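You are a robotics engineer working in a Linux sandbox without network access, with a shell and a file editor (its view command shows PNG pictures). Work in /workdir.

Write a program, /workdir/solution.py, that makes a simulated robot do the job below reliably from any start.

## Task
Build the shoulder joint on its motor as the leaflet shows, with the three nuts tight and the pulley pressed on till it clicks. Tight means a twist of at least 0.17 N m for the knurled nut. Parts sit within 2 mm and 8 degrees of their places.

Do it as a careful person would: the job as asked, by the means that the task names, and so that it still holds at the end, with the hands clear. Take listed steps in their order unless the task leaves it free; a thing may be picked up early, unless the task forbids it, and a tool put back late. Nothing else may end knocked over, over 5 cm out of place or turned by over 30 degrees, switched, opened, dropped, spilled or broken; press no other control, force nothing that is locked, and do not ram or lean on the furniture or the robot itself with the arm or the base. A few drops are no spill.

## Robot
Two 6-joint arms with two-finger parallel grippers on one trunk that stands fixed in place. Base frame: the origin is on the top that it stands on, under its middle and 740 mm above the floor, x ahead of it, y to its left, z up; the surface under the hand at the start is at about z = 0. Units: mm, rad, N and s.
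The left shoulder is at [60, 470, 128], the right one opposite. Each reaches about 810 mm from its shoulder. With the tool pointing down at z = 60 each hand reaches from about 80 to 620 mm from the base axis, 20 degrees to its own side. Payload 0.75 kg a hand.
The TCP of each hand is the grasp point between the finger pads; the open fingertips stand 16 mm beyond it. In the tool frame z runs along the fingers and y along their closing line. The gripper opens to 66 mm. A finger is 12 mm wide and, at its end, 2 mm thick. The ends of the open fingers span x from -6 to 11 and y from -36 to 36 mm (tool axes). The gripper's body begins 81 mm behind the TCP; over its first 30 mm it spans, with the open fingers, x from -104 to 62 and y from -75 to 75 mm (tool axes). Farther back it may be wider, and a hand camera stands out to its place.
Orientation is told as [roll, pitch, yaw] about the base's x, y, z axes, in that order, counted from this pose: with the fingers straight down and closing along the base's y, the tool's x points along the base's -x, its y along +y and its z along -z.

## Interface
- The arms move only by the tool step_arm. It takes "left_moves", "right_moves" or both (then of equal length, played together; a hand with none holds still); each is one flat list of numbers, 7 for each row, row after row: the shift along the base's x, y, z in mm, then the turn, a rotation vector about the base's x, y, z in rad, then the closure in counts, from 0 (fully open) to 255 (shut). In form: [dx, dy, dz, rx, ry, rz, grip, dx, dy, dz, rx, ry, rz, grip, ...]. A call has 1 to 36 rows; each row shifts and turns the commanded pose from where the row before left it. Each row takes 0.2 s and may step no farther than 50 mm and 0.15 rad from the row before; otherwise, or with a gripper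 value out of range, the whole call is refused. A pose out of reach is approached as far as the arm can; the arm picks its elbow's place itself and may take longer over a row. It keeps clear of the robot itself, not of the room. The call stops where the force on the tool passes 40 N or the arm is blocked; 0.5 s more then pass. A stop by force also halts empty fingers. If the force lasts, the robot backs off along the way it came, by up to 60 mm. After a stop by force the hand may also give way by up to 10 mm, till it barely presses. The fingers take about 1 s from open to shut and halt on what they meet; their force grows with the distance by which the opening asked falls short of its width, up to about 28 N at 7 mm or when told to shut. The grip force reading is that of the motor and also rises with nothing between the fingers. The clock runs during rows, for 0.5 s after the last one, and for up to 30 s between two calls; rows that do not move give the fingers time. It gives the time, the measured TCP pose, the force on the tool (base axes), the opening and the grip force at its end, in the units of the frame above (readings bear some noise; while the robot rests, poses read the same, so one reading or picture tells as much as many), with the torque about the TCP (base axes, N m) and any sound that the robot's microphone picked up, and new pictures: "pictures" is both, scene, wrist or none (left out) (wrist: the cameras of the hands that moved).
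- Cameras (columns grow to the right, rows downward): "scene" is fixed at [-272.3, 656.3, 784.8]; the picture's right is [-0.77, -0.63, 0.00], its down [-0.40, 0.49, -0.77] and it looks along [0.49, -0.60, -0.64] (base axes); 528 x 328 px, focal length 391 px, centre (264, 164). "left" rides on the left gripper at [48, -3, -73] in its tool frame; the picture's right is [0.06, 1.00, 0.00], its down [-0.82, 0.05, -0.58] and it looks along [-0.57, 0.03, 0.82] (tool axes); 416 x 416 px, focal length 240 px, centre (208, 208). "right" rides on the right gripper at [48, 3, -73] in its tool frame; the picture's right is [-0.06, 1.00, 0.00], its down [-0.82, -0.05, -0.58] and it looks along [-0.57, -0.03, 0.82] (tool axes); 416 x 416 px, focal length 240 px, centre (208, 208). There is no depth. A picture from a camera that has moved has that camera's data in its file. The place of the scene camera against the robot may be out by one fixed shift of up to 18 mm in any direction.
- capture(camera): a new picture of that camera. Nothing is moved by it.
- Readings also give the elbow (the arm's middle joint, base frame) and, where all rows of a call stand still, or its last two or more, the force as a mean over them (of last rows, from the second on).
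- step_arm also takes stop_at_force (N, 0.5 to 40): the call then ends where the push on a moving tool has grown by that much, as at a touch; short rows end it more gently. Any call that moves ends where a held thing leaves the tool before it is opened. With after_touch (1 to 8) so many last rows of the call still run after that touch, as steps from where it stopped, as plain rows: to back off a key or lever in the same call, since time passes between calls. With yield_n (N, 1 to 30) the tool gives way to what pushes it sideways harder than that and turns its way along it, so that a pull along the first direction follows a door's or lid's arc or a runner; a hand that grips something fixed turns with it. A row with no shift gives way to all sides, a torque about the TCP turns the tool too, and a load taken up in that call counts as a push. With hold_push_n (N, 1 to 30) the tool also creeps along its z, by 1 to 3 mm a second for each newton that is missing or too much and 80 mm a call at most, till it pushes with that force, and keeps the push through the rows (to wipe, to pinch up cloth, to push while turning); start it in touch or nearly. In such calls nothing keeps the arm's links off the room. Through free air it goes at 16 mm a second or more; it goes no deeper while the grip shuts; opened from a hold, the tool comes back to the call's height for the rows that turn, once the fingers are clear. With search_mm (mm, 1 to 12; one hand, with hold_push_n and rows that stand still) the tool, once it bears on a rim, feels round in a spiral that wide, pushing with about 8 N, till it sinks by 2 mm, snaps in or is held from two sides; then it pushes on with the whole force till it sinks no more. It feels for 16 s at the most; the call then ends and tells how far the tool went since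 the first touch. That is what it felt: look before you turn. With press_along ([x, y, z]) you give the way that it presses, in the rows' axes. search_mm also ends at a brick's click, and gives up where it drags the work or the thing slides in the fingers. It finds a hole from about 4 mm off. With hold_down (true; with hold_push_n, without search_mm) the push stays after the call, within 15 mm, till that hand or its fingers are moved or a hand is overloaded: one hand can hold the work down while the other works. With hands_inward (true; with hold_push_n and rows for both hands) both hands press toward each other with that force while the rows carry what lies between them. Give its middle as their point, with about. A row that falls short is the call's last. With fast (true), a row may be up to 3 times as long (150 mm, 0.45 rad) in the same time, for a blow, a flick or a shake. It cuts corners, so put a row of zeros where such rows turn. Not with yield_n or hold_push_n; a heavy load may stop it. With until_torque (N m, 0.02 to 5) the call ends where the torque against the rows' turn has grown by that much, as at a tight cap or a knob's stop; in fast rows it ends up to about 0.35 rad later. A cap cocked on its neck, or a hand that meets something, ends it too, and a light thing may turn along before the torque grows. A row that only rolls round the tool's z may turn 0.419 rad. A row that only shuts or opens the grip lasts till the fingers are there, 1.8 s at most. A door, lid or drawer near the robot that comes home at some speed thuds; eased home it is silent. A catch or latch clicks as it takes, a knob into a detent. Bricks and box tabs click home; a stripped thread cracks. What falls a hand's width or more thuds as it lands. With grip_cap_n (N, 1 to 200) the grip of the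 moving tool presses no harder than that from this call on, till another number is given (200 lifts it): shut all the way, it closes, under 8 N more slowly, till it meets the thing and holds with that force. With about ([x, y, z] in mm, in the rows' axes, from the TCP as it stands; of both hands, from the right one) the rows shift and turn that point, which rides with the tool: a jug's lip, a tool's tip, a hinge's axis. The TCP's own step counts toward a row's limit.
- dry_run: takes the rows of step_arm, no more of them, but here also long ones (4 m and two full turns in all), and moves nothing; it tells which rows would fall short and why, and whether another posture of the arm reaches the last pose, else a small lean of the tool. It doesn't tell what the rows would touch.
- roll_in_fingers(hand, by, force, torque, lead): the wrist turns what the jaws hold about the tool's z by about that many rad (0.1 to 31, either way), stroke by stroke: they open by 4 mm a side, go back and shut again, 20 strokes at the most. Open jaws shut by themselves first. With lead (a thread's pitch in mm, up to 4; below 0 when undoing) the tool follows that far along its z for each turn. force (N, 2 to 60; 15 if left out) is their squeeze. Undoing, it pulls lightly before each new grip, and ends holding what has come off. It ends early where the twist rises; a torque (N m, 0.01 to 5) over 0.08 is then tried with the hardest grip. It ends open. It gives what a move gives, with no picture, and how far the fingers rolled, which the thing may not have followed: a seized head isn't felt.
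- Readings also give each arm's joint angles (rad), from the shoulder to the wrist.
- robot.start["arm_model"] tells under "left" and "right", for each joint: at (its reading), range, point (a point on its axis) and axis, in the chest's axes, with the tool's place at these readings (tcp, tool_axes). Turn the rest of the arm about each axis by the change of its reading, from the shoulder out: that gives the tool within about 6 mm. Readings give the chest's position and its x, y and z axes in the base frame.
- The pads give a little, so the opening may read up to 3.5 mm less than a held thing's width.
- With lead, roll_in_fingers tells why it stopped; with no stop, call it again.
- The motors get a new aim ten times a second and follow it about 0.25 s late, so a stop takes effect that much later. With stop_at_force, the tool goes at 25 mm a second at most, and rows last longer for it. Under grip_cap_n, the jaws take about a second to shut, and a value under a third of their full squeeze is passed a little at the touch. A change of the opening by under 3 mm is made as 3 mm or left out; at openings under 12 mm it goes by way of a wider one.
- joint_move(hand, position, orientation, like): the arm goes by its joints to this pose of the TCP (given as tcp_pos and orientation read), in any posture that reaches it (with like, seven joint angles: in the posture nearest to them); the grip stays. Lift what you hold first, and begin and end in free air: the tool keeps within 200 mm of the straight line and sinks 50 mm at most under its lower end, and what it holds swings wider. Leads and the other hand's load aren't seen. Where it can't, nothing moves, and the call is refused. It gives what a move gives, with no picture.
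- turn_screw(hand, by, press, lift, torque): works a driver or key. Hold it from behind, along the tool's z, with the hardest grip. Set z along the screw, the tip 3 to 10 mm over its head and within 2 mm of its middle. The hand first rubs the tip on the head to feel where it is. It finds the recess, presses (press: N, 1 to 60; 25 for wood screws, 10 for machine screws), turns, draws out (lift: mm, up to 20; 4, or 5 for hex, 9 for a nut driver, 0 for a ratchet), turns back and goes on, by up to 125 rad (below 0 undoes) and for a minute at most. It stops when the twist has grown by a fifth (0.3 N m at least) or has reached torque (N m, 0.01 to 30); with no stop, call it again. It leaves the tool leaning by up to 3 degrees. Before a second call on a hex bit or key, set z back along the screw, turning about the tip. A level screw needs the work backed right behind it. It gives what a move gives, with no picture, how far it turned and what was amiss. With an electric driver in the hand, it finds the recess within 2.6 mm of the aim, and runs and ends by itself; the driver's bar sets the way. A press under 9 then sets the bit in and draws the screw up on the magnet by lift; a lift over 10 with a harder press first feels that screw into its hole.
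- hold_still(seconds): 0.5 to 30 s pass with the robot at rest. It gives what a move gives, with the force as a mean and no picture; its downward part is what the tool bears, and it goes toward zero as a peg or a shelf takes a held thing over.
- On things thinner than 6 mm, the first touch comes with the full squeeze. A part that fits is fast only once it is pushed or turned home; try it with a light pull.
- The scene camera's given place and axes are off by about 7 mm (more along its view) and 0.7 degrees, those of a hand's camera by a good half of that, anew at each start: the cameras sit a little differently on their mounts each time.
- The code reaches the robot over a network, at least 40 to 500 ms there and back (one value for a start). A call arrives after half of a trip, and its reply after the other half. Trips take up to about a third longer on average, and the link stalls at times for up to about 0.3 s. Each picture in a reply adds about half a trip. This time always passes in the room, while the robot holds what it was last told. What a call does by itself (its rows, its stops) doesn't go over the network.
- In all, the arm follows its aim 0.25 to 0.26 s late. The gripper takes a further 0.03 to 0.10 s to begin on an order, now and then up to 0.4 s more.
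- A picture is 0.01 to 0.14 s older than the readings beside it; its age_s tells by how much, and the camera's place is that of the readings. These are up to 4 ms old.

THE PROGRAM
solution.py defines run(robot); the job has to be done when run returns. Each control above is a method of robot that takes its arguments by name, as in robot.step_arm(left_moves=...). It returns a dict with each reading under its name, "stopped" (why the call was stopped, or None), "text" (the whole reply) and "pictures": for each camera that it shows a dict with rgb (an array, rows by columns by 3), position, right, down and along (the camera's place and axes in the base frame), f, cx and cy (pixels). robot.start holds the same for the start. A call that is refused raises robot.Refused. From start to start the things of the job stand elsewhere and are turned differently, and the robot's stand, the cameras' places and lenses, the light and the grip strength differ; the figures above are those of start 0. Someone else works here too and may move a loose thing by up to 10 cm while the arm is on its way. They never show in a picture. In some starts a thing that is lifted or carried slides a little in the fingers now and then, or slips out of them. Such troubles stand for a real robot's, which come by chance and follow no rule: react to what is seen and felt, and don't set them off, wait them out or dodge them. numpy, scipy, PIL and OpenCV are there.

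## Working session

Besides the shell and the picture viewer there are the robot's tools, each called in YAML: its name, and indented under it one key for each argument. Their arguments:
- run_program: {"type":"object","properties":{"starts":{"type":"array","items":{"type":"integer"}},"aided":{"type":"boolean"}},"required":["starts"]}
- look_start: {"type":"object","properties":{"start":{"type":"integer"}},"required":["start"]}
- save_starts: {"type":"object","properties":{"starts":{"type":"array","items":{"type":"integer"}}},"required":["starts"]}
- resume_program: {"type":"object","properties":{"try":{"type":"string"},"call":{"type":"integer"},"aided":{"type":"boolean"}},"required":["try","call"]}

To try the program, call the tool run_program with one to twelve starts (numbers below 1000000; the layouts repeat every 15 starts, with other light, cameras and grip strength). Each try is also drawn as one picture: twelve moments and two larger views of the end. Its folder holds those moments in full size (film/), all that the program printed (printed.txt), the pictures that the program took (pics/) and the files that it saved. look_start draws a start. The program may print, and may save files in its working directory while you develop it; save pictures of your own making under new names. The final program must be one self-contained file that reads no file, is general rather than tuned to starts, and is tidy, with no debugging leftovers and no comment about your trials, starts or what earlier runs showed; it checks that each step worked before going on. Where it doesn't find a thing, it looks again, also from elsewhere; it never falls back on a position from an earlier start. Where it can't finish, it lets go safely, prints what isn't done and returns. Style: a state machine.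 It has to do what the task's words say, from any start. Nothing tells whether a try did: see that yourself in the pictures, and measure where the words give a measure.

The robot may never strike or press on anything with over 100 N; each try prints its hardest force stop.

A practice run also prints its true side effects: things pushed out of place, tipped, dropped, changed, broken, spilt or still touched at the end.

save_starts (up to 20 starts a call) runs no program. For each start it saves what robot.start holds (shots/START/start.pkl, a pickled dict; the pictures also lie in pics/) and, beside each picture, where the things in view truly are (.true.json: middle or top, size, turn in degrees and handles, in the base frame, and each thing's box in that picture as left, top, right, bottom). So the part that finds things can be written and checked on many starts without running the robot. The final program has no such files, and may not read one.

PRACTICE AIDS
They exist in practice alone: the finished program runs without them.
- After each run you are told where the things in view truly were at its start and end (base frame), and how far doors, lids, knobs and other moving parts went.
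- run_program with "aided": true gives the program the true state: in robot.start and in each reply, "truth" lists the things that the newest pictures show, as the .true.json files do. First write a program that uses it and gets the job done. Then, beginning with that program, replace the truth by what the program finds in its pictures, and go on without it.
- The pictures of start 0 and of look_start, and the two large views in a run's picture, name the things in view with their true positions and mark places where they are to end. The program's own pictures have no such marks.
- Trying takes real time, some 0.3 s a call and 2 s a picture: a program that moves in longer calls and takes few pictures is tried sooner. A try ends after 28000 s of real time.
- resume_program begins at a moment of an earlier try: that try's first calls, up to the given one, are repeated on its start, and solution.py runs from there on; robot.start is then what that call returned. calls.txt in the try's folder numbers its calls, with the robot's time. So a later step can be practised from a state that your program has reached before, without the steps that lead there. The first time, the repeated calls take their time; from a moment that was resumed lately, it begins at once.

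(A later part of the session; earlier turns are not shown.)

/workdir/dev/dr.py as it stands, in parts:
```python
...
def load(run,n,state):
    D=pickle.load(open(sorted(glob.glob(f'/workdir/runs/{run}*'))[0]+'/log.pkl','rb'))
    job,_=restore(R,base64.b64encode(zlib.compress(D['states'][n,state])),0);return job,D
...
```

run_program:
  starts: [30,31,32,33,34,35,37,38,40,41,42,43]

```text
start 30: the program ran to its end; ended at 1296 s after 534 calls; force stops 0; side effects: none; picture: runs/030_start30/film.png
truly, at the start (base frame, mm): shoulder motor middle [174.0, -16.0, 43.0], turned -85.0 degrees; brass roller middle [-9.0, 258.0, 19.0], turned -76.0 degrees; brass roller middle [4.0, 210.0, 19.0], turned -76.0 degrees; brass roller middle [16.0, 162.0, 19.0], turned -76.0 degrees; brass roller middle [29.0, 113.0, 19.0], turned -76.0 degrees; brass roller middle [40.0, 271.0, 19.0], turned -76.0 degrees; brass roller middle [52.0, 222.0, 19.0], turned -76.0 degrees; spacer sleeve middle [65.0, 174.0, 23.0], turned -76.0 degrees; spacer sleeve middle [77.0, 126.0, 23.0], turned -76.0 degrees; spacer sleeve middle [88.0, 283.0, 23.0], turned -76.0 degrees; nylon washer middle [126.0, 138.0, 17.0], turned -76.0 degrees; orange cam middle [286.0, 122.0, 5.0], turned -99.0 degrees; orange lobed disc middle [89.0, -174.0, 5.0], turned -96.0 degrees; blue cam middle [188.0, 218.0, 5.0], turned -83.0 degrees; blue lobed disc middle [174.0, -147.0, 5.0], turned -102.0 degrees; output hub middle [-11.0, -253.0, 27.0], turned -86.0 degrees
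truly, at the end (base frame, mm): shoulder motor middle [173.0, -17.0, 43.0], turned -84.0 degrees; brass roller middle [202.0, 4.0, 55.0], turned -73.0 degrees; brass roller middle [177.0, -52.0, 55.0], turned -29.0 degrees; brass roller middle [145.0, -37.0, 55.0], turned -73.0 degrees; brass roller middle [169.0, 18.0, 55.0], turned -62.0 degrees; spacer sleeve middle [220.0, 18.0, 58.0], turned -41.0 degrees; spacer sleeve middle [180.0, -74.0, 58.0], turned -61.0 degrees; spacer sleeve middle [120.0, 7.0, 58.0], turned -62.0 degrees; orange lobed disc middle [176.0, -18.0, 49.0], turned -156.0 degrees; blue lobed disc middle [172.0, -13.0, 60.0], turned 131.0 degrees; output hub middle [173.0, -17.0, 74.0], turned -159.0 degrees; three-armed cover middle [175.0, -31.0, 81.0], turned -84.0 degrees; knurled nut middle [120.0, 7.0, 84.0], turned -48.0 degrees; knurled nut middle [180.0, -74.0, 84.0], turned -112.0 degrees; knurled nut middle [220.0, 18.0, 84.0], turned -117.0 degrees; belt pulley middle [173.0, -17.0, 100.0], turned -70.0 degrees
The joint is built.
done 20 real 3965

start 31: the program ran to its end; ended at 1422 s after 556 calls; force stops 0; side effects: none; picture: runs/030_start31/film.png
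truly, at the start (base frame, mm): shoulder motor middle [175.0, -12.0, 43.0], turned -65.0 degrees; brass roller middle [66.0, 324.0, 19.0], turned -101.0 degrees; brass roller middle [56.0, 275.0, 19.0], turned -101.0 degrees; brass roller middle [46.0, 226.0, 19.0], turned -101.0 degrees; brass roller middle [37.0, 176.0, 19.0], turned -101.0 degrees; brass roller middle [115.0, 314.0, 19.0], turned -101.0 degrees; brass roller middle [105.0, 265.0, 19.0], turned -101.0 degrees; spacer sleeve middle [95.0, 216.0, 23.0], turned -101.0 degrees; spacer sleeve middle [86.0, 167.0, 23.0], turned -101.0 degrees; spacer sleeve middle [164.0, 305.0, 23.0], turned -101.0 degrees; nylon washer middle [135.0, 157.0, 17.0], turned -101.0 degrees; orange cam middle [292.0, 107.0, 5.0], turned -117.0 degrees; orange lobed disc middle [16.0, -144.0, 5.0], turned -103.0 degrees; blue cam middle [294.0, 174.0, 5.0], turned -75.0 degrees; blue lobed disc middle [126.0, -265.0, 5.0], turned -95.0 degrees; output hub middle [5.0, -318.0, 27.0], turned -89.0 degrees
truly, at the end (base frame, mm): shoulder motor middle [173.0, -11.0, 43.0], turned -66.0 degrees; brass roller middle [159.0, 21.0, 55.0], turned -78.0 degrees; brass roller middle [194.0, 18.0, 55.0], turned -91.0 degrees; brass roller middle [138.0, -7.0, 55.0], turned -36.0 degrees; brass roller middle [187.0, -42.0, 55.0], turned -89.0 degrees; brass roller middle [152.0, -39.0, 55.0], turned -86.0 degrees; spacer sleeve middle [116.0, -5.0, 58.0], turned -69.0 degrees; spacer sleeve middle [207.0, 36.0, 58.0], turned -94.0 degrees; spacer sleeve middle [197.0, -64.0, 58.0], turned -112.0 degrees; orange lobed disc middle [172.0, -13.0, 48.0], turned 6.0 degrees; blue lobed disc middle [171.0, -8.0, 60.0], turned 151.0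 degrees; output hub middle [173.0, -11.0, 74.0], turned -138.0 degrees; three-armed cover middle [179.0, -24.0, 81.0], turned -66.0 degrees; knurled nut middle [207.0, 36.0, 84.0], turned -55.0 degrees; knurled nut middle [197.0, -64.0, 84.0], turned -7.0 degrees; knurled nut middle [115.0, -5.0, 90.0], turned -39.0 degrees
survey: no sleeve was found
carry: the motor is not where it was
carry: the motor is not where it was
carry: the motor is not where it was
align: the motor is not where it was
align: the motor is not where it was
carry: the motor is not where it was
align: the motor is not where it was
align: the motor is not where it was
regrip: the motor is not where it was
Not done: nut, pulley
done 18 real 5076

start 32: the program ran to its end; ended at 1372 s after 545 calls; force stops 0; side effects: none; picture: runs/030_start32/film.png
truly, at the start (base frame, mm): shoulder motor middle [195.0, -22.0, 43.0], turned -103.0 degrees; brass roller middle [76.0, 276.0, 19.0], turned -87.0 degrees; brass roller middle [79.0, 226.0, 19.0], turned -87.0 degrees; brass roller middle [82.0, 176.0, 19.0], turned -87.0 degrees; brass roller middle [85.0, 126.0, 19.0], turned -87.0 degrees; brass roller middle [126.0, 279.0, 19.0], turned -87.0 degrees; brass roller middle [129.0, 229.0, 19.0], turned -87.0 degrees; spacer sleeve middle [132.0, 179.0, 23.0], turned -87.0 degrees; spacer sleeve middle [135.0, 129.0, 23.0], turned -87.0 degrees; spacer sleeve middle [176.0, 282.0, 23.0], turned -87.0 degrees; nylon washer middle [184.0, 132.0, 17.0], turned -87.0 degrees; orange cam middle [335.0, 15.0, 5.0], turned -75.0 degrees; orange lobed disc middle [105.0, -198.0, 5.0], turned -90.0 degrees; blue cam middle [278.0, 145.0, 5.0], turned -88.0 degrees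; blue lobed disc middle [113.0, -293.0, 5.0], turned -83.0 degrees; three-armed cover middle [239.0, -190.0, 9.0], turned -69.0 degrees
truly, at the end (base frame, mm): shoulder motor middle [195.0, -20.0, 43.0], turned -101.0 degrees; brass roller middle [221.0, -43.0, 55.0], turned -68.0 degrees; brass roller middle [228.0, -9.0, 55.0], turned -116.0 degrees; brass roller middle [169.0, 4.0, 55.0], turned -74.0 degrees; brass roller middle [161.0, -31.0, 55.0], turned -57.0 degrees; brass roller middle [202.0, 15.0, 55.0], turned -96.0 degrees; brass roller middle [188.0, -54.0, 55.0], turned -88.0 degrees; spacer sleeve middle [184.0, -77.0, 58.0], turned -72.0 degrees; spacer sleeve middle [152.0, 19.0, 59.0], turned -84.0 degrees; spacer sleeve middle [250.0, -1.0, 58.0], turned -103.0 degrees; orange lobed disc middle [197.0, -22.0, 48.0], turned -175.0 degrees; blue lobed disc middle [197.0, -18.0, 60.0], turned -30.0 degrees; output hub middle [195.0, -19.0, 74.0], turned -101.0 degrees; three-armed cover middle [196.0, -34.0, 81.0], turned -88.0 degrees; knurled nut middle [250.0, -1.0, 84.0], turned -139.0 degrees; knurled nut middle [183.0, -77.0, 84.0], turned -18.0 degrees
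insert: the cover does not go on
insert: the cover does not go on
insert: the cover does not go on
regrip: the motor is not where it was
inspect: the nut is not home
regrip: the motor is not where it was
inspect: the nut is not home
regrip: the motor is not where it was
inspect: the nut is not home
regrip: the motor is not where it was
inspect: the nut is not home
regrip: the motor is not where it was
Not done: nut, pulley
done 18 real 5795

start 33: the program ran to its end; ended at 1229 s after 532 calls; force stops 0; side effects: none; picture: runs/030_start33/film.png
truly, at the start (base frame, mm): shoulder motor middle [142.0, 16.0, 43.0], turned -90.0 degrees; brass roller middle [23.0, 284.0, 19.0], turned -78.0 degrees; brass roller middle [33.0, 235.0, 19.0], turned -78.0 degrees; brass roller middle [44.0, 187.0, 19.0], turned -78.0 degrees; brass roller middle [54.0, 138.0, 19.0], turned -78.0 degrees; brass roller middle [72.0, 295.0, 19.0], turned -78.0 degrees; brass roller middle [82.0, 246.0, 19.0], turned -78.0 degrees; spacer sleeve middle [92.0, 197.0, 23.0], turned -78.0 degrees; spacer sleeve middle [103.0, 148.0, 23.0], turned -78.0 degrees; spacer sleeve middle [120.0, 305.0, 23.0], turned -78.0 degrees; nylon washer middle [152.0, 159.0, 17.0], turned -78.0 degrees; orange cam middle [288.0, -2.0, 5.0], turned -99.0 degrees; orange lobed disc middle [109.0, -137.0, 5.0], turned -116.0 degrees; blue cam middle [309.0, 53.0, 5.0], turned -88.0 degrees; blue lobed disc middle [128.0, -287.0, 5.0], turned -100.0 degrees; output hub middle [1.0, -218.0, 27.0], turned -88.0 degrees
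truly, at the end (base frame, mm): shoulder motor middle [142.0, 17.0, 43.0], turned -90.0 degrees; brass roller middle [172.0, -1.0, 55.0], turned -42.0 degrees; brass roller middle [111.0, -1.0, 55.0], turned -7.0 degrees; brass roller middle [172.0, 34.0, 55.0], turned -114.0 degrees; brass roller middle [142.0, 52.0, 55.0], turned -72.0 degrees; spacer sleeve middle [141.0, -41.0, 58.0], turned -75.0 degrees; spacer sleeve middle [92.0, 46.0, 58.0], turned 0.0 degrees; spacer sleeve middle [192.0, 45.0, 58.0], turned -66.0 degrees; orange lobed disc middle [144.0, 15.0, 48.0], turned -164.0 degrees; blue lobed disc middle [141.0, 20.0, 60.0], turned 125.0 degrees; output hub middle [142.0, 17.0, 74.0], turned -91.0 degrees; three-armed cover middle [155.0, 24.0, 81.0], turned 30.0 degrees; knurled nut middle [192.0, 45.0, 84.0], turned -46.0 degrees; knurled nut middle [92.0, 46.0, 90.0], turned -45.0 degrees; knurled nut middle [141.0, -41.0, 84.0], turned -167.0 degrees; belt pulley middle [244.0, -289.0, 8.0], turned -108.0 degrees
regrip: the nut does not run down its thread
Not done: nut, pulley
done 18 real 5412

start 34: the program ran to its end; ended at 880 s after 267 calls; force stops 0; side effects: none; picture: runs/030_start34/film.png
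truly, at the start (base frame, mm): shoulder motor middle [143.0, 10.0, 43.0], turned -85.0 degrees; brass roller middle [18.0, 288.0, 19.0], turned -68.0 degrees; brass roller middle [37.0, 242.0, 19.0], turned -68.0 degrees; brass roller middle [56.0, 195.0, 19.0], turned -68.0 degrees; brass roller middle [75.0, 149.0, 19.0], turned -68.0 degrees; brass roller middle [65.0, 307.0, 19.0], turned -68.0 degrees; brass roller middle [84.0, 261.0, 19.0], turned -68.0 degrees; spacer sleeve middle [103.0, 214.0, 23.0], turned -68.0 degrees; spacer sleeve middle [122.0, 168.0, 23.0], turned -68.0 degrees; spacer sleeve middle [111.0, 326.0, 23.0], turned -68.0 degrees; nylon washer middle [168.0, 187.0, 17.0], turned -68.0 degrees; orange cam middle [230.0, 125.0, 5.0], turned -123.0 degrees; orange lobed disc middle [7.0, -92.0, 5.0], turned -96.0 degrees; blue cam middle [237.0, 208.0, 5.0], turned -88.0 degrees; blue lobed disc middle [50.0, -260.0, 5.0], turned -90.0 degrees; output hub middle [108.0, -333.0, 27.0], turned -81.0 degrees
truly, at the end (base frame, mm): shoulder motor middle [143.0, 11.0, 43.0], turned -85.0 degrees; brass roller middle [146.0, -24.0, 55.0], turned -40.0 degrees; brass roller middle [140.0, 46.0, 55.0], turned -17.0 degrees; brass roller middle [172.0, 31.0, 55.0], turned -91.0 degrees; brass roller middle [114.0, -10.0, 55.0], turned -4.0 degrees; brass roller middle [175.0, -4.0, 55.0], turned -50.0 degrees; brass roller middle [111.0, 25.0, 55.0], turned -38.0 degrees; spacer sleeve middle [101.0, 220.0, 23.0], turned -68.0 degrees; spacer sleeve middle [120.0, 173.0, 23.0], turned -68.0 degrees; spacer sleeve middle [111.0, 331.0, 23.0], turned -68.0 degrees; nylon washer middle [143.0, 10.0, 54.0], turned -74.0 degrees; orange lobed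 disc middle [143.0, 10.0, 49.0], turned -86.0 degrees; blue cam middle [143.0, 13.0, 60.0], turned -88.0 degrees; blue lobed disc middle [142.0, 14.0, 60.0], turned 131.0 degrees; output hub middle [108.0, -333.0, 27.0], turned -81.0 degrees; three-armed cover middle [219.0, -199.0, 9.0], turned -70.0 degrees
approach: the orange cam is not as it was seen
plan_grip: the orange disc cannot go to its seat from where it is
find_pins: the hub is not as it was seen
find_pins: the hub is not as it was seen
find_pins: the hub is not as it was seen
find_pins: the hub is not as it was seen
find_pins: the hub is not as it was seen
find_pins: the hub is not as it was seen
find_pins: the hub is not as it was seen
find_pins: the hub is not as it was seen
find_pins: the hub is not as it was seen
Not done: hub, sleeve, sleeve, sleeve, cover, nut, nut, nut, pulley
done 11 real 1454

start 35: the program ran to its end; ended at 1367 s after 552 calls; force stops 0; side effects: none; picture: runs/030_start35/film.png
truly, at the start (base frame, mm): shoulder motor middle [171.0, 4.0, 43.0], turned -87.0 degrees; brass roller middle [76.0, 287.0, 19.0], turned -95.0 degrees; brass roller middle [72.0, 238.0, 19.0], turned -95.0 degrees; brass roller middle [68.0, 188.0, 19.0], turned -95.0 degrees; brass roller middle [64.0, 138.0, 19.0], turned -95.0 degrees; brass roller middle [126.0, 283.0, 19.0], turned -95.0 degrees; brass roller middle [122.0, 233.0, 19.0], turned -95.0 degrees; spacer sleeve middle [118.0, 183.0, 23.0], turned -95.0 degrees; spacer sleeve middle [114.0, 134.0, 23.0], turned -95.0 degrees; spacer sleeve middle [176.0, 279.0, 23.0], turned -95.0 degrees; nylon washer middle [163.0, 129.0, 17.0], turned -95.0 degrees; orange cam middle [354.0, 37.0, 5.0],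 turned -106.0 degrees; orange lobed disc middle [56.0, -183.0, 5.0], turned -98.0 degrees; blue cam middle [353.0, 115.0, 5.0], turned -118.0 degrees; blue lobed disc middle [64.0, -274.0, 5.0], turned -73.0 degrees; output hub middle [193.0, -386.0, 27.0], turned -92.0 degrees
truly, at the end (base frame, mm): shoulder motor middle [150.0, -11.0, 43.0], turned -72.0 degrees; brass roller middle [173.0, 15.0, 55.0], turned -99.0 degrees; brass roller middle [139.0, 23.0, 55.0], turned -57.0 degrees; brass roller middle [126.0, -37.0, 55.0], turned -95.0 degrees; brass roller middle [184.0, -18.0, 55.0], turned -88.0 degrees; spacer sleeve middle [93.0, 2.0, 58.0], turned -65.0 degrees; spacer sleeve middle [189.0, 32.0, 58.0], turned -56.0 degrees; blue lobed disc middle [148.0, -8.0, 60.0], turned 141.0 degrees; output hub middle [150.0, -11.0, 74.0], turned -5.0 degrees; three-armed cover middle [154.0, -25.0, 81.0], turned -72.0 degrees; knurled nut middle [93.0, 2.0, 88.0], turned 87.0 degrees; knurled nut middle [167.0, -66.0, 84.0], turned -165.0 degrees; knurled nut middle [189.0, 32.0, 84.0], turned -60.0 degrees; belt pulley middle [341.0, -313.0, 8.0], turned -74.0 degrees; peg board middle [120.0, 216.0, 11.0], turned -95.0 degrees; parts bin middle [525.0, 410.0, 63.0], turned -87.0 degrees
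align: the orange disc has slid in the fingers
regrip: the motor is not where it was
inspect: the nut is not home
take: the left arm stopped short (stopped in row 7 (left hand): the held thing left the tool; the commanded pose is now the measured one)
regrip: the nut does not run down its thread
Not done: nut, pulley
done 18 real 5199

start 37: the program ran to its end; ended at 1215 s after 503 calls; force stops 0; side effects: none; picture: runs/030_start37/film.png
truly, at the start (base frame, mm): shoulder motor middle [188.0, 17.0, 43.0], turned -83.0 degrees; brass roller middle [28.0, 312.0, 19.0], turned -96.0 degrees; brass roller middle [23.0, 263.0, 19.0], turned -96.0 degrees; brass roller middle [18.0, 213.0, 19.0], turned -96.0 degrees; brass roller middle [12.0, 163.0, 19.0], turned -96.0 degrees; brass roller middle [78.0, 307.0, 19.0], turned -96.0 degrees; brass roller middle [73.0, 257.0, 19.0], turned -96.0 degrees; spacer sleeve middle [67.0, 208.0, 23.0], turned -96.0 degrees; spacer sleeve middle [62.0, 158.0, 23.0], turned -96.0 degrees; spacer sleeve middle [128.0, 302.0, 23.0], turned -96.0 degrees; nylon washer middle [112.0, 153.0, 17.0], turned -96.0 degrees; orange cam middle [321.0, 118.0, 5.0], turned -89.0 degrees; orange lobed disc middle [126.0, -114.0, 5.0], turned -99.0 degrees; blue cam middle [364.0, 61.0, 5.0], turned -70.0 degrees; blue lobed disc middle [112.0, -273.0, 5.0], turned -102.0 degrees; three-armed cover middle [325.0, -167.0, 9.0], turned -70.0 degrees
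truly, at the end (base frame, mm): shoulder motor middle [172.0, 2.0, 43.0], turned -59.0 degrees; brass roller middle [155.0, -29.0, 55.0], turned -49.0 degrees; brass roller middle [154.0, 32.0, 55.0], turned -68.0 degrees; brass roller middle [189.0, 32.0, 55.0], turned -71.0 degrees; spacer sleeve middle [200.0, 52.0, 58.0], turned -30.0 degrees; spacer sleeve middle [114.0, 1.0, 58.0], turned -69.0 degrees; blue lobed disc middle [169.0, 5.0, 60.0], turned 157.0 degrees; output hub middle [172.0, 1.0, 74.0], turned -131.0 degrees; three-armed cover middle [179.0, -11.0, 81.0], turned -59.0 degrees; knurled nut middle [201.0, -48.0, 84.0], turned -117.0 degrees; knurled nut middle [114.0, 1.0, 84.0], turned -137.0 degrees; knurled nut middle [200.0, 52.0, 84.0], turned -86.0 degrees; belt pulley middle [344.0, -312.0, 8.0], turned -65.0 degrees; peg board middle [70.0, 237.0, 11.0], turned -96.0 degrees; parts bin middle [525.0, 410.0, 63.0], turned -87.0 degrees; filament spool middle [535.0, -480.0, 31.0], turned -71.0 degrees
run_down: the left arm stopped short (stopped in row 17 (left hand): the held thing left the tool; the commanded pose is now the measured one)
inspect: the nut is not home
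run_down: the left arm stopped short (stopped in row 12 (left hand): the held thing left the tool; the commanded pose is now the measured one)
inspect: the nut is not home
run_down: the left arm stopped short (stopped in row 11 (left hand): the held thing left the tool; the commanded pose is now the measured one)
inspect: the nut is not home
run_down: the left arm stopped short (stopped in row 11 (left hand): the held thing left the tool; the commanded pose is now the measured one)
inspect: the nut is not home
run_down: the left arm stopped short (stopped in row 11 (left hand): the held thing left the tool; the commanded pose is now the measured one)
Not done: nut, pulley
done 18 real 3623

start 38: the program ran to its end; ended at 1214 s after 509 calls; force stops 0; side effects: none; picture: runs/030_start38/film.png
truly, at the start (base frame, mm): shoulder motor middle [179.0, 50.0, 43.0], turned -77.0 degrees; brass roller middle [-11.0, 329.0, 19.0], turned -84.0 degrees; brass roller middle [-6.0, 280.0, 19.0], turned -84.0 degrees; brass roller middle [-1.0, 230.0, 19.0], turned -84.0 degrees; brass roller middle [4.0, 180.0, 19.0], turned -84.0 degrees; brass roller middle [39.0, 334.0, 19.0], turned -84.0 degrees; brass roller middle [44.0, 285.0, 19.0], turned -84.0 degrees; spacer sleeve middle [49.0, 235.0, 23.0], turned -84.0 degrees; spacer sleeve middle [54.0, 185.0, 23.0], turned -84.0 degrees; spacer sleeve middle [89.0, 339.0, 23.0], turned -84.0 degrees; nylon washer middle [103.0, 190.0, 17.0], turned -84.0 degrees; orange cam middle [229.0, 187.0, 5.0], turned -106.0 degrees; orange lobed disc middle [36.0, -116.0, 5.0], turned -87.0 degrees; blue cam middle [295.0, 253.0, 5.0], turned -83.0 degrees; blue lobed disc middle [95.0, -254.0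, 5.0], turned -91.0 degrees; output hub middle [166.0, -343.0, 27.0], turned -71.0 degrees
truly, at the end (base frame, mm): shoulder motor middle [179.0, 51.0, 43.0], turned -78.0 degrees; brass roller middle [186.0, 17.0, 55.0], turned -49.0 degrees; brass roller middle [153.0, 28.0, 55.0], turned -67.0 degrees; brass roller middle [172.0, 85.0, 55.0], turned -50.0 degrees; spacer sleeve middle [191.0, -6.0, 58.0], turned -78.0 degrees; spacer sleeve middle [124.0, 69.0, 58.0], turned -57.0 degrees; spacer sleeve middle [222.0, 90.0, 58.0], turned -52.0 degrees; orange lobed disc middle [178.0, 49.0, 49.0], turned -6.0 degrees; blue lobed disc middle [177.0, 55.0, 60.0], turned 140.0 degrees; output hub middle [179.0, 51.0, 74.0], turned -77.0 degrees; three-armed cover middle [182.0, 37.0, 81.0], turned -78.0 degrees; knurled nut middle [191.0, -6.0, 84.0], turned -160.0 degrees; knurled nut middle [124.0, 69.0, 84.0], turned -124.0 degrees; knurled nut middle [222.0, 90.0, 84.0], turned 176.0 degrees; belt pulley middle [179.0, 51.0, 100.0], turned -56.0 degrees; peg board middle [47.0, 264.0, 11.0], turned -86.0 degrees
The joint is built.
done 20 real 3518

start 40: the program ran to its end; ended at 830 s after 267 calls; force stops 0; side effects: none; picture: runs/030_start40/film.png
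truly, at the start (base frame, mm): shoulder motor middle [147.0, -1.0, 43.0], turned -101.0 degrees; brass roller middle [90.0, 332.0, 19.0], turned -117.0 degrees; brass roller middle [68.0, 287.0, 19.0], turned -117.0 degrees; brass roller middle [45.0, 243.0, 19.0], turned -117.0 degrees; brass roller middle [23.0, 198.0, 19.0], turned -117.0 degrees; brass roller middle [135.0, 310.0, 19.0], turned -117.0 degrees; brass roller middle [112.0, 265.0, 19.0], turned -117.0 degrees; spacer sleeve middle [90.0, 220.0, 23.0], turned -117.0 degrees; spacer sleeve middle [67.0, 175.0, 23.0], turned -117.0 degrees; spacer sleeve middle [179.0, 287.0, 23.0], turned -117.0 degrees; nylon washer middle [112.0, 153.0, 17.0], turned -117.0 degrees; orange cam middle [298.0, 6.0, 5.0], turned -122.0 degrees; orange lobed disc middle [94.0, -197.0, 5.0], turned -121.0 degrees; blue cam middle [280.0, 98.0, 5.0], turned -71.0 degrees; blue lobed disc middle [0.0, -137.0, 5.0], turned -68.0 degrees; output hub middle [101.0, -335.0, 27.0], turned -115.0 degrees
truly, at the end (base frame, mm): shoulder motor middle [147.0, -2.0, 43.0], turned -98.0 degrees; brass roller middle [180.0, 11.0, 55.0], turned -157.0 degrees; brass roller middle [142.0, -37.0, 55.0], turned -97.0 degrees; brass roller middle [152.0, 33.0, 55.0], turned -125.0 degrees; brass roller middle [120.0, 20.0, 55.0], turned -75.0 degrees; brass roller middle [174.0, -24.0, 55.0], turned -115.0 degrees; brass roller middle [114.0, -14.0, 55.0], turned -58.0 degrees; spacer sleeve middle [89.0, 223.0, 23.0], turned -117.0 degrees; spacer sleeve middle [67.0, 178.0, 23.0], turned -117.0 degrees; spacer sleeve middle [178.0, 289.0, 23.0], turned -117.0 degrees; nylon washer middle [147.0, -2.0, 54.0], turned -115.0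 degrees; orange lobed disc middle [148.0, -4.0, 49.0], turned -174.0 degrees; blue cam middle [147.0, 1.0, 60.0], turned -98.0 degrees; blue lobed disc middle [145.0, 0.0, 60.0], turned -172.0 degrees; output hub middle [101.0, -335.0, 27.0], turned -115.0 degrees; three-armed cover middle [225.0, -191.0, 9.0], turned -78.0 degrees
approach: the orange cam is not as it was seen
find_pins: the hub is not as it was seen
find_pins: the hub is not as it was seen
find_pins: the hub is not as it was seen
find_pins: the hub is not as it was seen
find_pins: the hub is not as it was seen
find_pins: the hub is not as it was seen
find_pins: the hub is not as it was seen
find_pins: the hub is not as it was seen
find_pins: the hub is not as it was seen
Not done: hub, sleeve, sleeve, sleeve, cover, nut, nut, nut, pulley
done 11 real 1390

start 41: the program ran to its end; ended at 1411 s after 521 calls; force stops 0; side effects: none; picture: runs/030_start41/film.png
truly, at the start (base frame, mm): shoulder motor middle [203.0, 61.0, 43.0], turned -83.0 degrees; brass roller middle [65.0, 341.0, 19.0], turned -88.0 degrees; brass roller middle [67.0, 291.0, 19.0], turned -88.0 degrees; brass roller middle [69.0, 241.0, 19.0], turned -88.0 degrees; brass roller middle [72.0, 191.0, 19.0], turned -88.0 degrees; brass roller middle [115.0, 343.0, 19.0], turned -88.0 degrees; brass roller middle [117.0, 293.0, 19.0], turned -88.0 degrees; spacer sleeve middle [119.0, 244.0, 23.0], turned -88.0 degrees; spacer sleeve middle [122.0, 194.0, 23.0], turned -88.0 degrees; spacer sleeve middle [165.0, 346.0, 23.0], turned -88.0 degrees; nylon washer middle [171.0, 196.0, 17.0], turned -88.0 degrees; orange cam middle [267.0, 166.0, 5.0], turned -90.0 degrees; orange lobed disc middle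 [78.0, -91.0, 5.0], turned -68.0 degrees; blue cam middle [346.0, 147.0, 5.0], turned -108.0 degrees; blue lobed disc middle [44.0, -214.0, 5.0], turned -49.0 degrees; output hub middle [132.0, -319.0, 27.0], turned -85.0 degrees
truly, at the end (base frame, mm): shoulder motor middle [202.0, 64.0, 43.0], turned -85.0 degrees; brass roller middle [199.0, 99.0, 55.0], turned -57.0 degrees; brass roller middle [173.0, 44.0, 55.0], turned -80.0 degrees; spacer sleeve middle [150.0, 89.0, 58.0], turned -81.0 degrees; spacer sleeve middle [207.0, 7.0, 58.0], turned -76.0 degrees; spacer sleeve middle [250.0, 97.0, 58.0], turned -91.0 degrees; blue lobed disc middle [201.0, 66.0, 60.0], turned -157.0 degrees; output hub middle [202.0, 64.0, 74.0], turned -157.0 degrees; three-armed cover middle [204.0, 50.0, 81.0], turned -85.0 degrees; knurled nut middle [150.0, 89.0, 84.0], turned -73.0 degrees; knurled nut middle [250.0, 97.0, 84.0], turned -139.0 degrees; knurled nut middle [207.0, 6.0, 84.0], turned -117.0 degrees; belt pulley middle [202.0, 64.0, 100.0], turned -72.0 degrees; peg board middle [117.0, 268.0, 11.0], turned -88.0 degrees; filament spool middle [535.0, -430.0, 31.0], turned -71.0 degrees; leaflet middle [492.0, -61.0, 133.0], turned -95.0 degrees
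take: the orange cam is not as it was seen
The joint is built.
done 20 real 5795

start 42: the program ran to its end; ended at 823 s after 256 calls; force stops 0; side effects: none; picture: runs/030_start42/film.png
truly, at the start (base frame, mm): shoulder motor middle [218.0, 32.0, 43.0], turned -74.0 degrees; brass roller middle [7.0, 320.0, 19.0], turned -86.0 degrees; brass roller middle [11.0, 270.0, 19.0], turned -86.0 degrees; brass roller middle [14.0, 220.0, 19.0], turned -86.0 degrees; brass roller middle [18.0, 170.0, 19.0], turned -86.0 degrees; brass roller middle [57.0, 324.0, 19.0], turned -86.0 degrees; brass roller middle [61.0, 274.0, 19.0], turned -86.0 degrees; spacer sleeve middle [64.0, 224.0, 23.0], turned -86.0 degrees; spacer sleeve middle [68.0, 174.0, 23.0], turned -86.0 degrees; spacer sleeve middle [107.0, 327.0, 23.0], turned -86.0 degrees; nylon washer middle [118.0, 178.0, 17.0], turned -86.0 degrees; orange cam middle [287.0, 193.0, 5.0], turned -70.0 degrees; orange lobed disc middle [77.0, -81.0, 5.0], turned -82.0 degrees; blue cam middle [212.0, 212.0, 5.0], turned -95.0 degrees; blue lobed disc middle [14.0, -194.0, 5.0], turned -85.0 degrees; output hub middle [113.0, -317.0, 27.0], turned -110.0 degrees
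truly, at the end (base frame, mm): shoulder motor middle [218.0, 32.0, 43.0], turned -74.0 degrees; brass roller middle [252.0, 23.0, 55.0], turned -36.0 degrees; brass roller middle [184.0, 40.0, 55.0], turned -31.0 degrees; brass roller middle [243.0, 57.0, 55.0], turned -89.0 degrees; brass roller middle [208.0, 65.0, 55.0], turned -83.0 degrees; brass roller middle [228.0, -2.0, 55.0], turned -56.0 degrees; brass roller middle [194.0, 6.0, 55.0], turned -67.0 degrees; spacer sleeve middle [66.0, 230.0, 23.0], turned -87.0 degrees; spacer sleeve middle [69.0, 180.0, 23.0], turned -87.0 degrees; nylon washer middle [218.0, 31.0, 54.0], turned -83.0 degrees; orange lobed disc middle [217.0, 29.0, 49.0], turned -4.0 degrees; blue cam middle [218.0, 34.0, 60.0], turned -77.0 degrees; blue lobed disc middle [216.0, 35.0, 60.0], turned 143.0 degrees; output hub middle [113.0, -317.0, 27.0], turned -110.0 degrees; three-armed cover middle [226.0, -148.0, 9.0], turned -65.0 degrees; belt pulley middle [210.0, -270.0, 8.0], turned -91.0 degrees
find_pins: the hub is not as it was seen
find_pins: the hub is not as it was seen
find_pins: the hub is not as it was seen
find_pins: the hub is not as it was seen
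find_pins: the hub is not as it was seen
find_pins: the hub is not as it was seen
find_pins: the hub is not as it was seen
find_pins: the hub is not as it was seen
find_pins: the hub is not as it was seen
Not done: hub, sleeve, sleeve, sleeve, cover, nut, nut, nut, pulley
done 11 real 1347

start 43: the program ran to its end; ended at 1324 s after 523 calls; force stops 0; side effects: none; picture: runs/030_start43/film.png
truly, at the start (base frame, mm): shoulder motor middle [217.0, -7.0, 43.0], turned -111.0 degrees; brass roller middle [72.0, 310.0, 19.0], turned -95.0 degrees; brass roller middle [67.0, 260.0, 19.0], turned -95.0 degrees; brass roller middle [62.0, 211.0, 19.0], turned -95.0 degrees; brass roller middle [57.0, 161.0, 19.0], turned -95.0 degrees; brass roller middle [121.0, 305.0, 19.0], turned -95.0 degrees; brass roller middle [117.0, 256.0, 19.0], turned -95.0 degrees; spacer sleeve middle [112.0, 206.0, 23.0], turned -95.0 degrees; spacer sleeve middle [107.0, 156.0, 23.0], turned -95.0 degrees; spacer sleeve middle [171.0, 301.0, 23.0], turned -95.0 degrees; nylon washer middle [157.0, 151.0, 17.0], turned -95.0 degrees; orange cam middle [233.0, 109.0, 5.0], turned -94.0 degrees; orange lobed disc middle [73.0, -168.0, 5.0], turned -85.0 degrees; blue cam middle [232.0, 179.0, 5.0], turned -95.0 degrees; blue lobed disc middle [64.0, -292.0, 5.0], turned -62.0 degrees; output hub middle [229.0, -385.0, 27.0], turned -108.0 degrees
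truly, at the end (base frame, mm): shoulder motor middle [215.0, -6.0, 43.0], turned -112.0 degrees; brass roller middle [228.0, 27.0, 55.0], turned -40.0 degrees; brass roller middle [202.0, -38.0, 55.0], turned -108.0 degrees; brass roller middle [181.0, -10.0, 55.0], turned -80.0 degrees; brass roller middle [237.0, -33.0, 55.0], turned -109.0 degrees; brass roller middle [250.0, -1.0, 55.0], turned 5.0 degrees; spacer sleeve middle [180.0, 40.0, 58.0], turned -64.0 degrees; spacer sleeve middle [273.0, 2.0, 58.0], turned -97.0 degrees; spacer sleeve middle [194.0, -60.0, 58.0], turned -108.0 degrees; orange lobed disc middle [213.0, -7.0, 49.0], turned -42.0 degrees; blue lobed disc middle [217.0, -5.0, 60.0], turned -41.0 degrees; output hub middle [215.0, -6.0, 74.0], turned -42.0 degrees; three-armed cover middle [230.0, -4.0, 81.0], turned 8.0 degrees; knurled nut middle [180.0, 40.0, 84.0], turned -87.0 degrees; knurled nut middle [273.0, 2.0, 84.0], turned -98.0 degrees; knurled nut middle [193.0, -59.0, 84.0], turned -112.0 degrees
The joint is built.
done 20 real 4009
```

```bash
cd /workdir/runs; cat 029_start3/trace.txt | head -12 | cut -c1-330; python3 - <<'E'
import pickle,numpy as np
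d=pickle.load(open('/workdir/runs/029_start3/log.pkl','rb'))
for l in d['log']:
    print(l['n'],l['name'],{k:(v if len(str(v))<200 else str(v)[:200]) for k,v in l['args'].items()}); r=l['reply']
    print('   ',{k:r[k] for k in r if k.startswith('left') or k in('t','stopped')})
E
ls 029_start3 029_start3/pics; grep -A8 -m2 FIND_PINS 030_start34/trace.txt 030_start40/trace.txt 030_start42/trace.txt | cut -c1-170
```

```text
0 START orange cam t=0
  2 TROUBLE why=the left arm did not get to its place
2 RECOVER roller t=3.4
  2 TROUBLE why=a pose is out of reach
2 RECOVER roller t=3.4
  2 TROUBLE why=a pose is out of reach
2 RECOVER roller t=3.4
  2 TROUBLE why=a pose is out of reach
2 RECOVER roller t=3.4
  2 TROUBLE why=a pose is out of reach
2 RECOVER roller t=3.4
  2 TROUBLE why=a pose is out of reach
1 step_arm {'left_moves': '[-11.103612061716614, 16.634596453863896, 0.0, 0.0, 0.0, 0.0, 0, -11.103612061716614, 16.634596453863896, 0.0, 0.0, 0.0, 0.0, 0, -11.103612061716614, 16.634596453863896, 0.0, 0.0, 0.0, 0.0, 0, -11.103'}
    {'stopped': None, 't': 1.5, 'left_tcp_pos': [348.2, 37.5, 216.7], 'left_orientation': [0.042, 0.03, -0.005], 'left_ft_force': [-3.5, 4.5, -4.6], 'left_ft_torque': [-0.08, -0.06, 0.01], 'left_finger_gap': 66.0, 'left_gripper_force': 0.1, 'left_joint angles': [0.983, 0.967, 0.0, 0.016, 0.003, 2.213, 0.976], 'left_elbow': [216.1, 236.9, 249.0], "left joints allow a turn about the tool's z of": [4.014, -2.094]}
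2 joint_move {'hand': 'left', 'position': [250.0, 300.0, 220.0], 'orientation': [0.0, 0.0, -0.73], 'like': [0.729745314513165, -0.3429051039899933, 0.0, 1.9498217220698713, -7.138149927019329e-05, 1.535513641400174, -0.0009223197298446221]}
    {'stopped': None, 't': 3.4, 'left_tcp_pos': [429.0, 121.7, 267.1], 'left_orientation': [-0.009, -0.038, -0.686], 'left_ft_force': [-7.3, 6.8, -11.0], 'left_ft_torque': [0.08, 0.04, 0.11], 'left_finger_gap': 66.0, 'left_gripper_force': 0.0, 'left_joint angles': [0.754, 0.866, 0.0, 0.021, 0.007, 2.217, 0.072], 'left_elbow': [254.9, 287.0, 277.1]}
3 step_arm {'left_moves': '[-1.3, 1.4, 8.2, -0.022226279651885297, -0.02497135341287603, 0.0003928253960095029, 0, -4.4, 7.2, -1.9, 0.006698505797167186, 0.009288296063217261, -0.0027363787064875176, 0, -13.2, 13.7, -4.4, 0.002'}
    {'stopped': 'stopped in row 11 (left hand): the arm was blocked; the commanded pose is now the measured one', 't': 6.8, 'left_tcp_pos': [429.1, 122.0, 267.3], 'left_orientation': [-0.007, -0.04, -0.687], 'left_ft_force': [-4.8, 3.7, -4.4], 'left_ft_torque': [0.04, 0.13, -0.03], 'left_finger_gap': 66.0, 'left_gripper_force': 0.0, 'left_joint angles': [0.754, 0.866, 0.0, 0.021, 0.005, 2.217, 0.07], 'left_elbow': [254.9, 287.0, 277.1], 'left hand out of reach, approached as far as the arm can': "row 10 (row 10: the arm would meet the robot's body; short by 7.0 mm and 0.0 rad)", "left joints allow a turn about the tool's z of": [0.0, 0.0]}
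029_start3:
calls.txt
film
film.png
log.pkl
pics
printed.txt
solution.py
trace.txt

029_start3/pics:
000_left.json
000_left.png
000_right.json
000_right.png
000_scene.json
000_scene.png
030_start34/trace.txt:217 FIND_PINS hub t=610.9
030_start34/trace.txt-  217 TROUBLE why=the hub is not as it was seen
030_start34/trace.txt-217 RECOVER hub t=610.9
030_start34/trace.txt-218 RESUME hub t=612.9
030_start34/trace.txt-218 NEXT_PART hub t=612.9
030_start34/trace.txt-218 SURVEY hub t=612.9
030_start34/trace.txt-  224 stock items=[('pulley', 300, -322, 0.86, 0.0), ('cover', 216, -189, 0.85, 0.0), ('hub', 107, -335, 0.78, 0.0), ('nut', 298, 143, 0.72, 0.0)]
030_start34/trace.txt-224 CHOOSE hub t=645.2
030_start34/trace.txt:224 FIND_PINS hub t=645.2
030_start34/trace.txt-  224 TROUBLE why=the hub is not as it was seen
030_start34/trace.txt-224 RECOVER hub t=645.2
030_start34/trace.txt-224 RESUME hub t=645.2
030_start34/trace.txt-224 NEXT_PART hub t=645.2
030_start34/trace.txt-224 SURVEY hub t=645.2
030_start34/trace.txt-  230 stock items=[('pulley', 300, -322, 0.88, 0.0), ('cover', 216, -189, 0.84, 0.0), ('nut', 297, 143, 0.77, 0.0), ('hub', 107, -335, 0.74, 0.0)]
030_start34/trace.txt-230 CHOOSE hub t=679.3
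030_start34/trace.txt-230 FIND_PINS hub t=679.3
--
030_start40/trace.txt:217 FIND_PINS hub t=571.9
030_start40/trace.txt-  217 TROUBLE why=the hub is not as it was seen
030_start40/trace.txt-217 RECOVER hub t=571.9
030_start40/trace.txt-218 RESUME hub t=573.8
030_start40/trace.txt-218 NEXT_PART hub t=573.8
030_start40/trace.txt-218 SURVEY hub t=573.8
030_start40/trace.txt-  224 stock items=[('pulley', 182, -289, 0.81, 0.0), ('cover', 226, -177, 0.8, 0.0), ('hub', 103, -335, 0.71, 0.0)]
030_start40/trace.txt-224 CHOOSE hub t=604.3
030_start40/trace.txt:224 FIND_PINS hub t=604.3
030_start40/trace.txt-  224 TROUBLE why=the hub is not as it was seen
030_start40/trace.txt-224 RECOVER hub t=604.3
030_start40/trace.txt-224 RESUME hub t=604.3
030_start40/trace.txt-224 NEXT_PART hub t=604.3
030_start40/trace.txt-224 SURVEY hub t=604.3
030_start40/trace.txt-  230 stock items=[('cover', 226, -178, 0.81, 0.0), ('pulley', 182, -289, 0.78, 0.0), ('hub', 103, -335, 0.74, 0.0)]
030_start40/trace.txt-230 CHOOSE hub t=636.5
030_start40/trace.txt-230 FIND_PINS hub t=636.5
--
030_start42/trace.txt:206 FIND_PINS hub t=550.2
030_start42/trace.txt-  206 TROUBLE why=the hub is not as it was seen
030_start42/trace.txt-206 RECOVER hub t=550.2
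030_start42/trace.txt-207 RESUME hub t=552.5
030_start42/trace.txt-207 NEXT_PART hub t=552.5
030_start42/trace.txt-207 SURVEY hub t=552.5
030_start42/trace.txt-  213 stock items=[('pulley', 206, -273, 0.89, 0.0), ('cover', 218, -136, 0.86, 0.0), ('hub', 110, -318, 0.84, 0.0)]
030_start42/trace.txt-213 CHOOSE hub t=585.4
030_start42/trace.txt:213 FIND_PINS hub t=585.4
030_start42/trace.txt-  213 TROUBLE why=the hub is not as it was seen
030_start42/trace.txt-213 RECOVER hub t=585.4
030_start42/trace.txt-213 RESUME hub t=585.4
030_start42/trace.txt-213 NEXT_PART hub t=585.4
030_start42/trace.txt-213 SURVEY hub t=585.4
030_start42/trace.txt-  219 stock items=[('pulley', 206, -273, 0.89, 0.0), ('cover', 218, -137, 0.86, 0.0), ('hub', 110, -319, 0.84, 0.0)]
030_start42/trace.txt-219 CHOOSE hub t=620.0
030_start42/trace.txt-219 FIND_PINS hub t=620.0
```

```bash
cd /workdir/runs; for s in 31 32; do echo "=== $s"; awk '/^[0-9]+ NEXT_PART nut/{c++} c>=3' 030_start$s/trace.txt | cut -c1-150 | head -64; done
```

```text
=== 31
482 NEXT_PART nut t=1209.1
482 CHOOSE nut t=1209.1
482 PLAN_GRIP nut t=1209.1
  483 choose kind=nut cost=0.28 at=[224.01 278.56 9.69] roll=-0.01 lean=0.00
483 APPROACH nut t=1209.1
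  484 refit score=0.44 cnt=167 d=[-0.04 0.34 -0.25 -0.01 0.01 -0.00] z=-0.26 paint=True
484 TAKE nut t=1214.8
  485 refit score=0.45 cnt=168 d=[-0.17 0.36 0.26 0.00 -0.00 0.00] z=-0.00 paint=True
  488 take off=[-0.26 -0.89 0.32]
  489 held score=0.41 cnt=113 d=[0.47 0.05 -0.20 0.09 0.54 -0.00] gap=23.90
489 CARRY nut t=1223.3
  490 held score=0.49 cnt=113 d=[-0.14 -0.02 -0.09 -0.14 0.39 -0.00] gap=23.90
  490 motor score=0.37 cnt=1235 d=[-1.13 0.77 -0.43 0.24 0.20 0.81]
  490 TROUBLE why=the motor is not where it was
490 RECOVER nut t=1228.6
491 RELOCATE nut t=1231.3
  492 relocate score=0.47
  492 MOTOR MOVED 
492 RESUME nut t=1233.5
492 CARRY nut t=1233.5
  493 held score=0.52 cnt=113 d=[-0.07 0.01 0.06 0.04 0.09 -0.00] gap=23.90
  493 motor score=0.38 cnt=1268 d=[0.17 0.32 -0.53 0.28 0.17 -0.06]
  493 TROUBLE why=the motor is not where it was
493 RECOVER nut t=1239.9
494 RELOCATE nut t=1242.5
  495 relocate score=0.46
  495 MOTOR MOVED 
495 RESUME nut t=1244.7
495 CARRY nut t=1244.7
  496 held score=0.50 cnt=113 d=[-0.04 0.04 -0.01 0.09 0.22 -0.00] gap=23.90
  496 motor score=0.39 cnt=1235 d=[0.28 0.32 -0.71 0.20 0.11 -0.12]
  496 TROUBLE why=the motor is not where it was
496 RECOVER nut t=1250.9
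497 RELOCATE nut t=1253.7
  498 relocate score=0.45
  498 MOTOR MOVED 
498 RESUME nut t=1255.9
498 PLAN_RELAY nut t=1255.9
499 SET_DOWN nut t=1262.4
  500 held score=0.38 cnt=115 d=[0.04 -0.10 -0.04 -0.09 0.03 0.00] gap=23.90
503 CHOOSE nut t=1274.0
503 PLAN_GRIP nut t=1274.0
  504 choose kind=nut cost=0.38 at=[270.13 274.21 9.70] roll=-0.12 lean=0.00
504 APPROACH nut t=1274.0
  505 refit score=0.43 cnt=167 d=[0.41 0.09 -0.09 -0.00 0.00 0.00] z=-0.09 paint=True
505 TAKE nut t=1275.2
  506 refit score=0.46 cnt=167 d=[-0.20 0.01 0.13 0.00 0.00 0.00] z=0.04 paint=True
  510 take off=[0.33 0.49 -0.68]
  511 held score=0.39 cnt=113 d=[0.73 -0.00 -0.20 0.02 0.50 -0.00] gap=23.90
511 CARRY nut t=1284.6
  512 held score=0.53 cnt=113 d=[-0.14 0.08 -0.03 0.04 0.20 -0.00] gap=23.90
  512 motor score=0.41 cnt=1212 d=[0.37 0.42 -0.68 0.22 0.14 0.10]
512 ALIGN nut t=1290.1
  513 held score=0.66 cnt=113 d=[-0.10 0.03 -0.01 0.15 0.53 0.00] gap=23.90
  513 motor score=0.39 cnt=968 d=[0.30 0.64 -0.79 0.24 0.26 0.17]
  513 TROUBLE why=the motor is not where it was
513 RECOVER nut t=1292.7
514 RELOCATE nut t=1295.5
  515 relocate score=0.47
  515 MOTOR MOVED 
515 RESUME nut t=1297.6
515 CARRY nut t=1297.6
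  516 held score=0.54 cnt=113 d=[0.04 -0.02 -0.00 -0.07 -0.24 0.00] gap=23.90
  516 motor score=0.41 cnt=1223 d=[0.43 0.15 -0.54 0.27 0.14 -0.07]
=== 32
504 NEXT_PART nut t=1228.1
504 CHOOSE nut t=1228.1
504 PLAN_GRIP nut t=1228.1
  505 choose kind=nut cost=8.46 at=[179.32 386.22 9.93] roll=0.09 lean=0.00
505 APPROACH nut t=1228.1
  506 refit score=0.50 cnt=167 d=[-0.73 0.31 -0.34 -0.01 0.00 -0.00] z=-0.11 paint=True
506 TAKE nut t=1235.5
  507 refit score=0.60 cnt=171 d=[-0.06 -0.00 -0.06 -0.00 0.01 0.00] z=-0.17 paint=True
  511 take off=[-0.71 -0.14 -0.29]
  512 held score=0.45 cnt=111 d=[0.34 0.01 -0.08 -0.06 0.26 -0.00] gap=23.80
512 CARRY nut t=1245.6
  513 held score=0.65 cnt=110 d=[-0.23 0.09 0.08 0.24 0.64 -0.00] gap=23.80
  513 motor score=0.41 cnt=1280 d=[-1.45 -0.09 -0.28 -0.00 -0.20 0.47]
513 ALIGN nut t=1251.9
  514 held score=0.73 cnt=110 d=[-0.05 0.10 0.05 0.39 0.21 -0.00] gap=23.80
  514 motor score=0.44 cnt=1208 d=[-1.15 -0.04 -0.20 -0.05 -0.15 0.45]
  514 room planned=8.80 room=8.24
  514 hover off=[-0.11 -0.23 2.48]
514 INSERT nut t=1254.2
  515 sink off=[-0.56 -0.52 0.38] z=40.18 Fz=2.60
515 CATCH_THREAD nut t=1256.3
  516 wind off=[-0.45 -0.08 7.19] twist=0.11 Fz=0.40
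  517 wind off=[-0.29 0.08 7.18] twist=0.17 Fz=2.10
  518 wind off=[-0.15 0.42 7.06] twist=0.10 Fz=2.20
  519 pull rose=0.00 Fz=-9.30
519 REGRIP nut t=1263.0
  520 motor score=0.37 cnt=1024 d=[-1.18 -0.31 0.16 -0.01 -0.30 0.98]
  520 TROUBLE why=the motor is not where it was
520 RECOVER nut t=1266.8
521 RELOCATE nut t=1269.9
  522 relocate score=0.47
  522 MOTOR MOVED 
522 RESUME nut t=1276.0
522 INSPECT nut t=1276.0
  523 motor score=0.43 cnt=1785 d=[-0.35 0.09 0.16 -0.04 -0.26 -0.06]
  523 check score=0.65 cnt=171 d=[0.76 -0.19 6.65 0.37 0.97 -0.00] paint=True
  523 TROUBLE why=the nut is not home
523 RECOVER nut t=1283.2
523 REACH_NUT nut t=1283.2
525 REGRIP nut t=1289.3
  526 motor score=0.39 cnt=1092 d=[0.73 -0.37 -0.07 -0.02 -0.33 0.44]
  526 TROUBLE why=the motor is not where it was
526 RECOVER nut t=1292.1
527 RELOCATE nut t=1295.3
  528 relocate score=0.46
  528 MOTOR MOVED 
528 RESUME nut t=1301.3
528 INSPECT nut t=1301.3
  529 motor score=0.46 cnt=1766 d=[0.53 -0.15 -0.06 0.07 -0.31 0.13]
  529 check score=0.71 cnt=171 d=[-0.00 -0.40 8.03 0.18 0.55 -0.00] paint=True
  529 TROUBLE why=the nut is not home
529 RECOVER nut t=1307.9
529 REACH_NUT nut t=1307.9
531 REGRIP nut t=1313.6
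  532 motor score=0.37 cnt=1043 d=[0.53 -0.33 -0.08 -0.02 -0.29 0.59]
  532 TROUBLE why=the motor is not where it was
532 RECOVER nut t=1316.6
533 RELOCATE nut t=1319.6
  534 relocate score=0.47
  534 MOTOR MOVED 
534 RESUME nut t=1325.7
534 INSPECT nut t=1325.7
  535 motor score=0.41 cnt=1761 d=[-0.70 -0.13 0.44 -0.03 -0.17 -0.02]
  535 check score=0.63 cnt=171 d=[0.77 -0.17 6.59 -0.20 1.01 -0.00] paint=True
```

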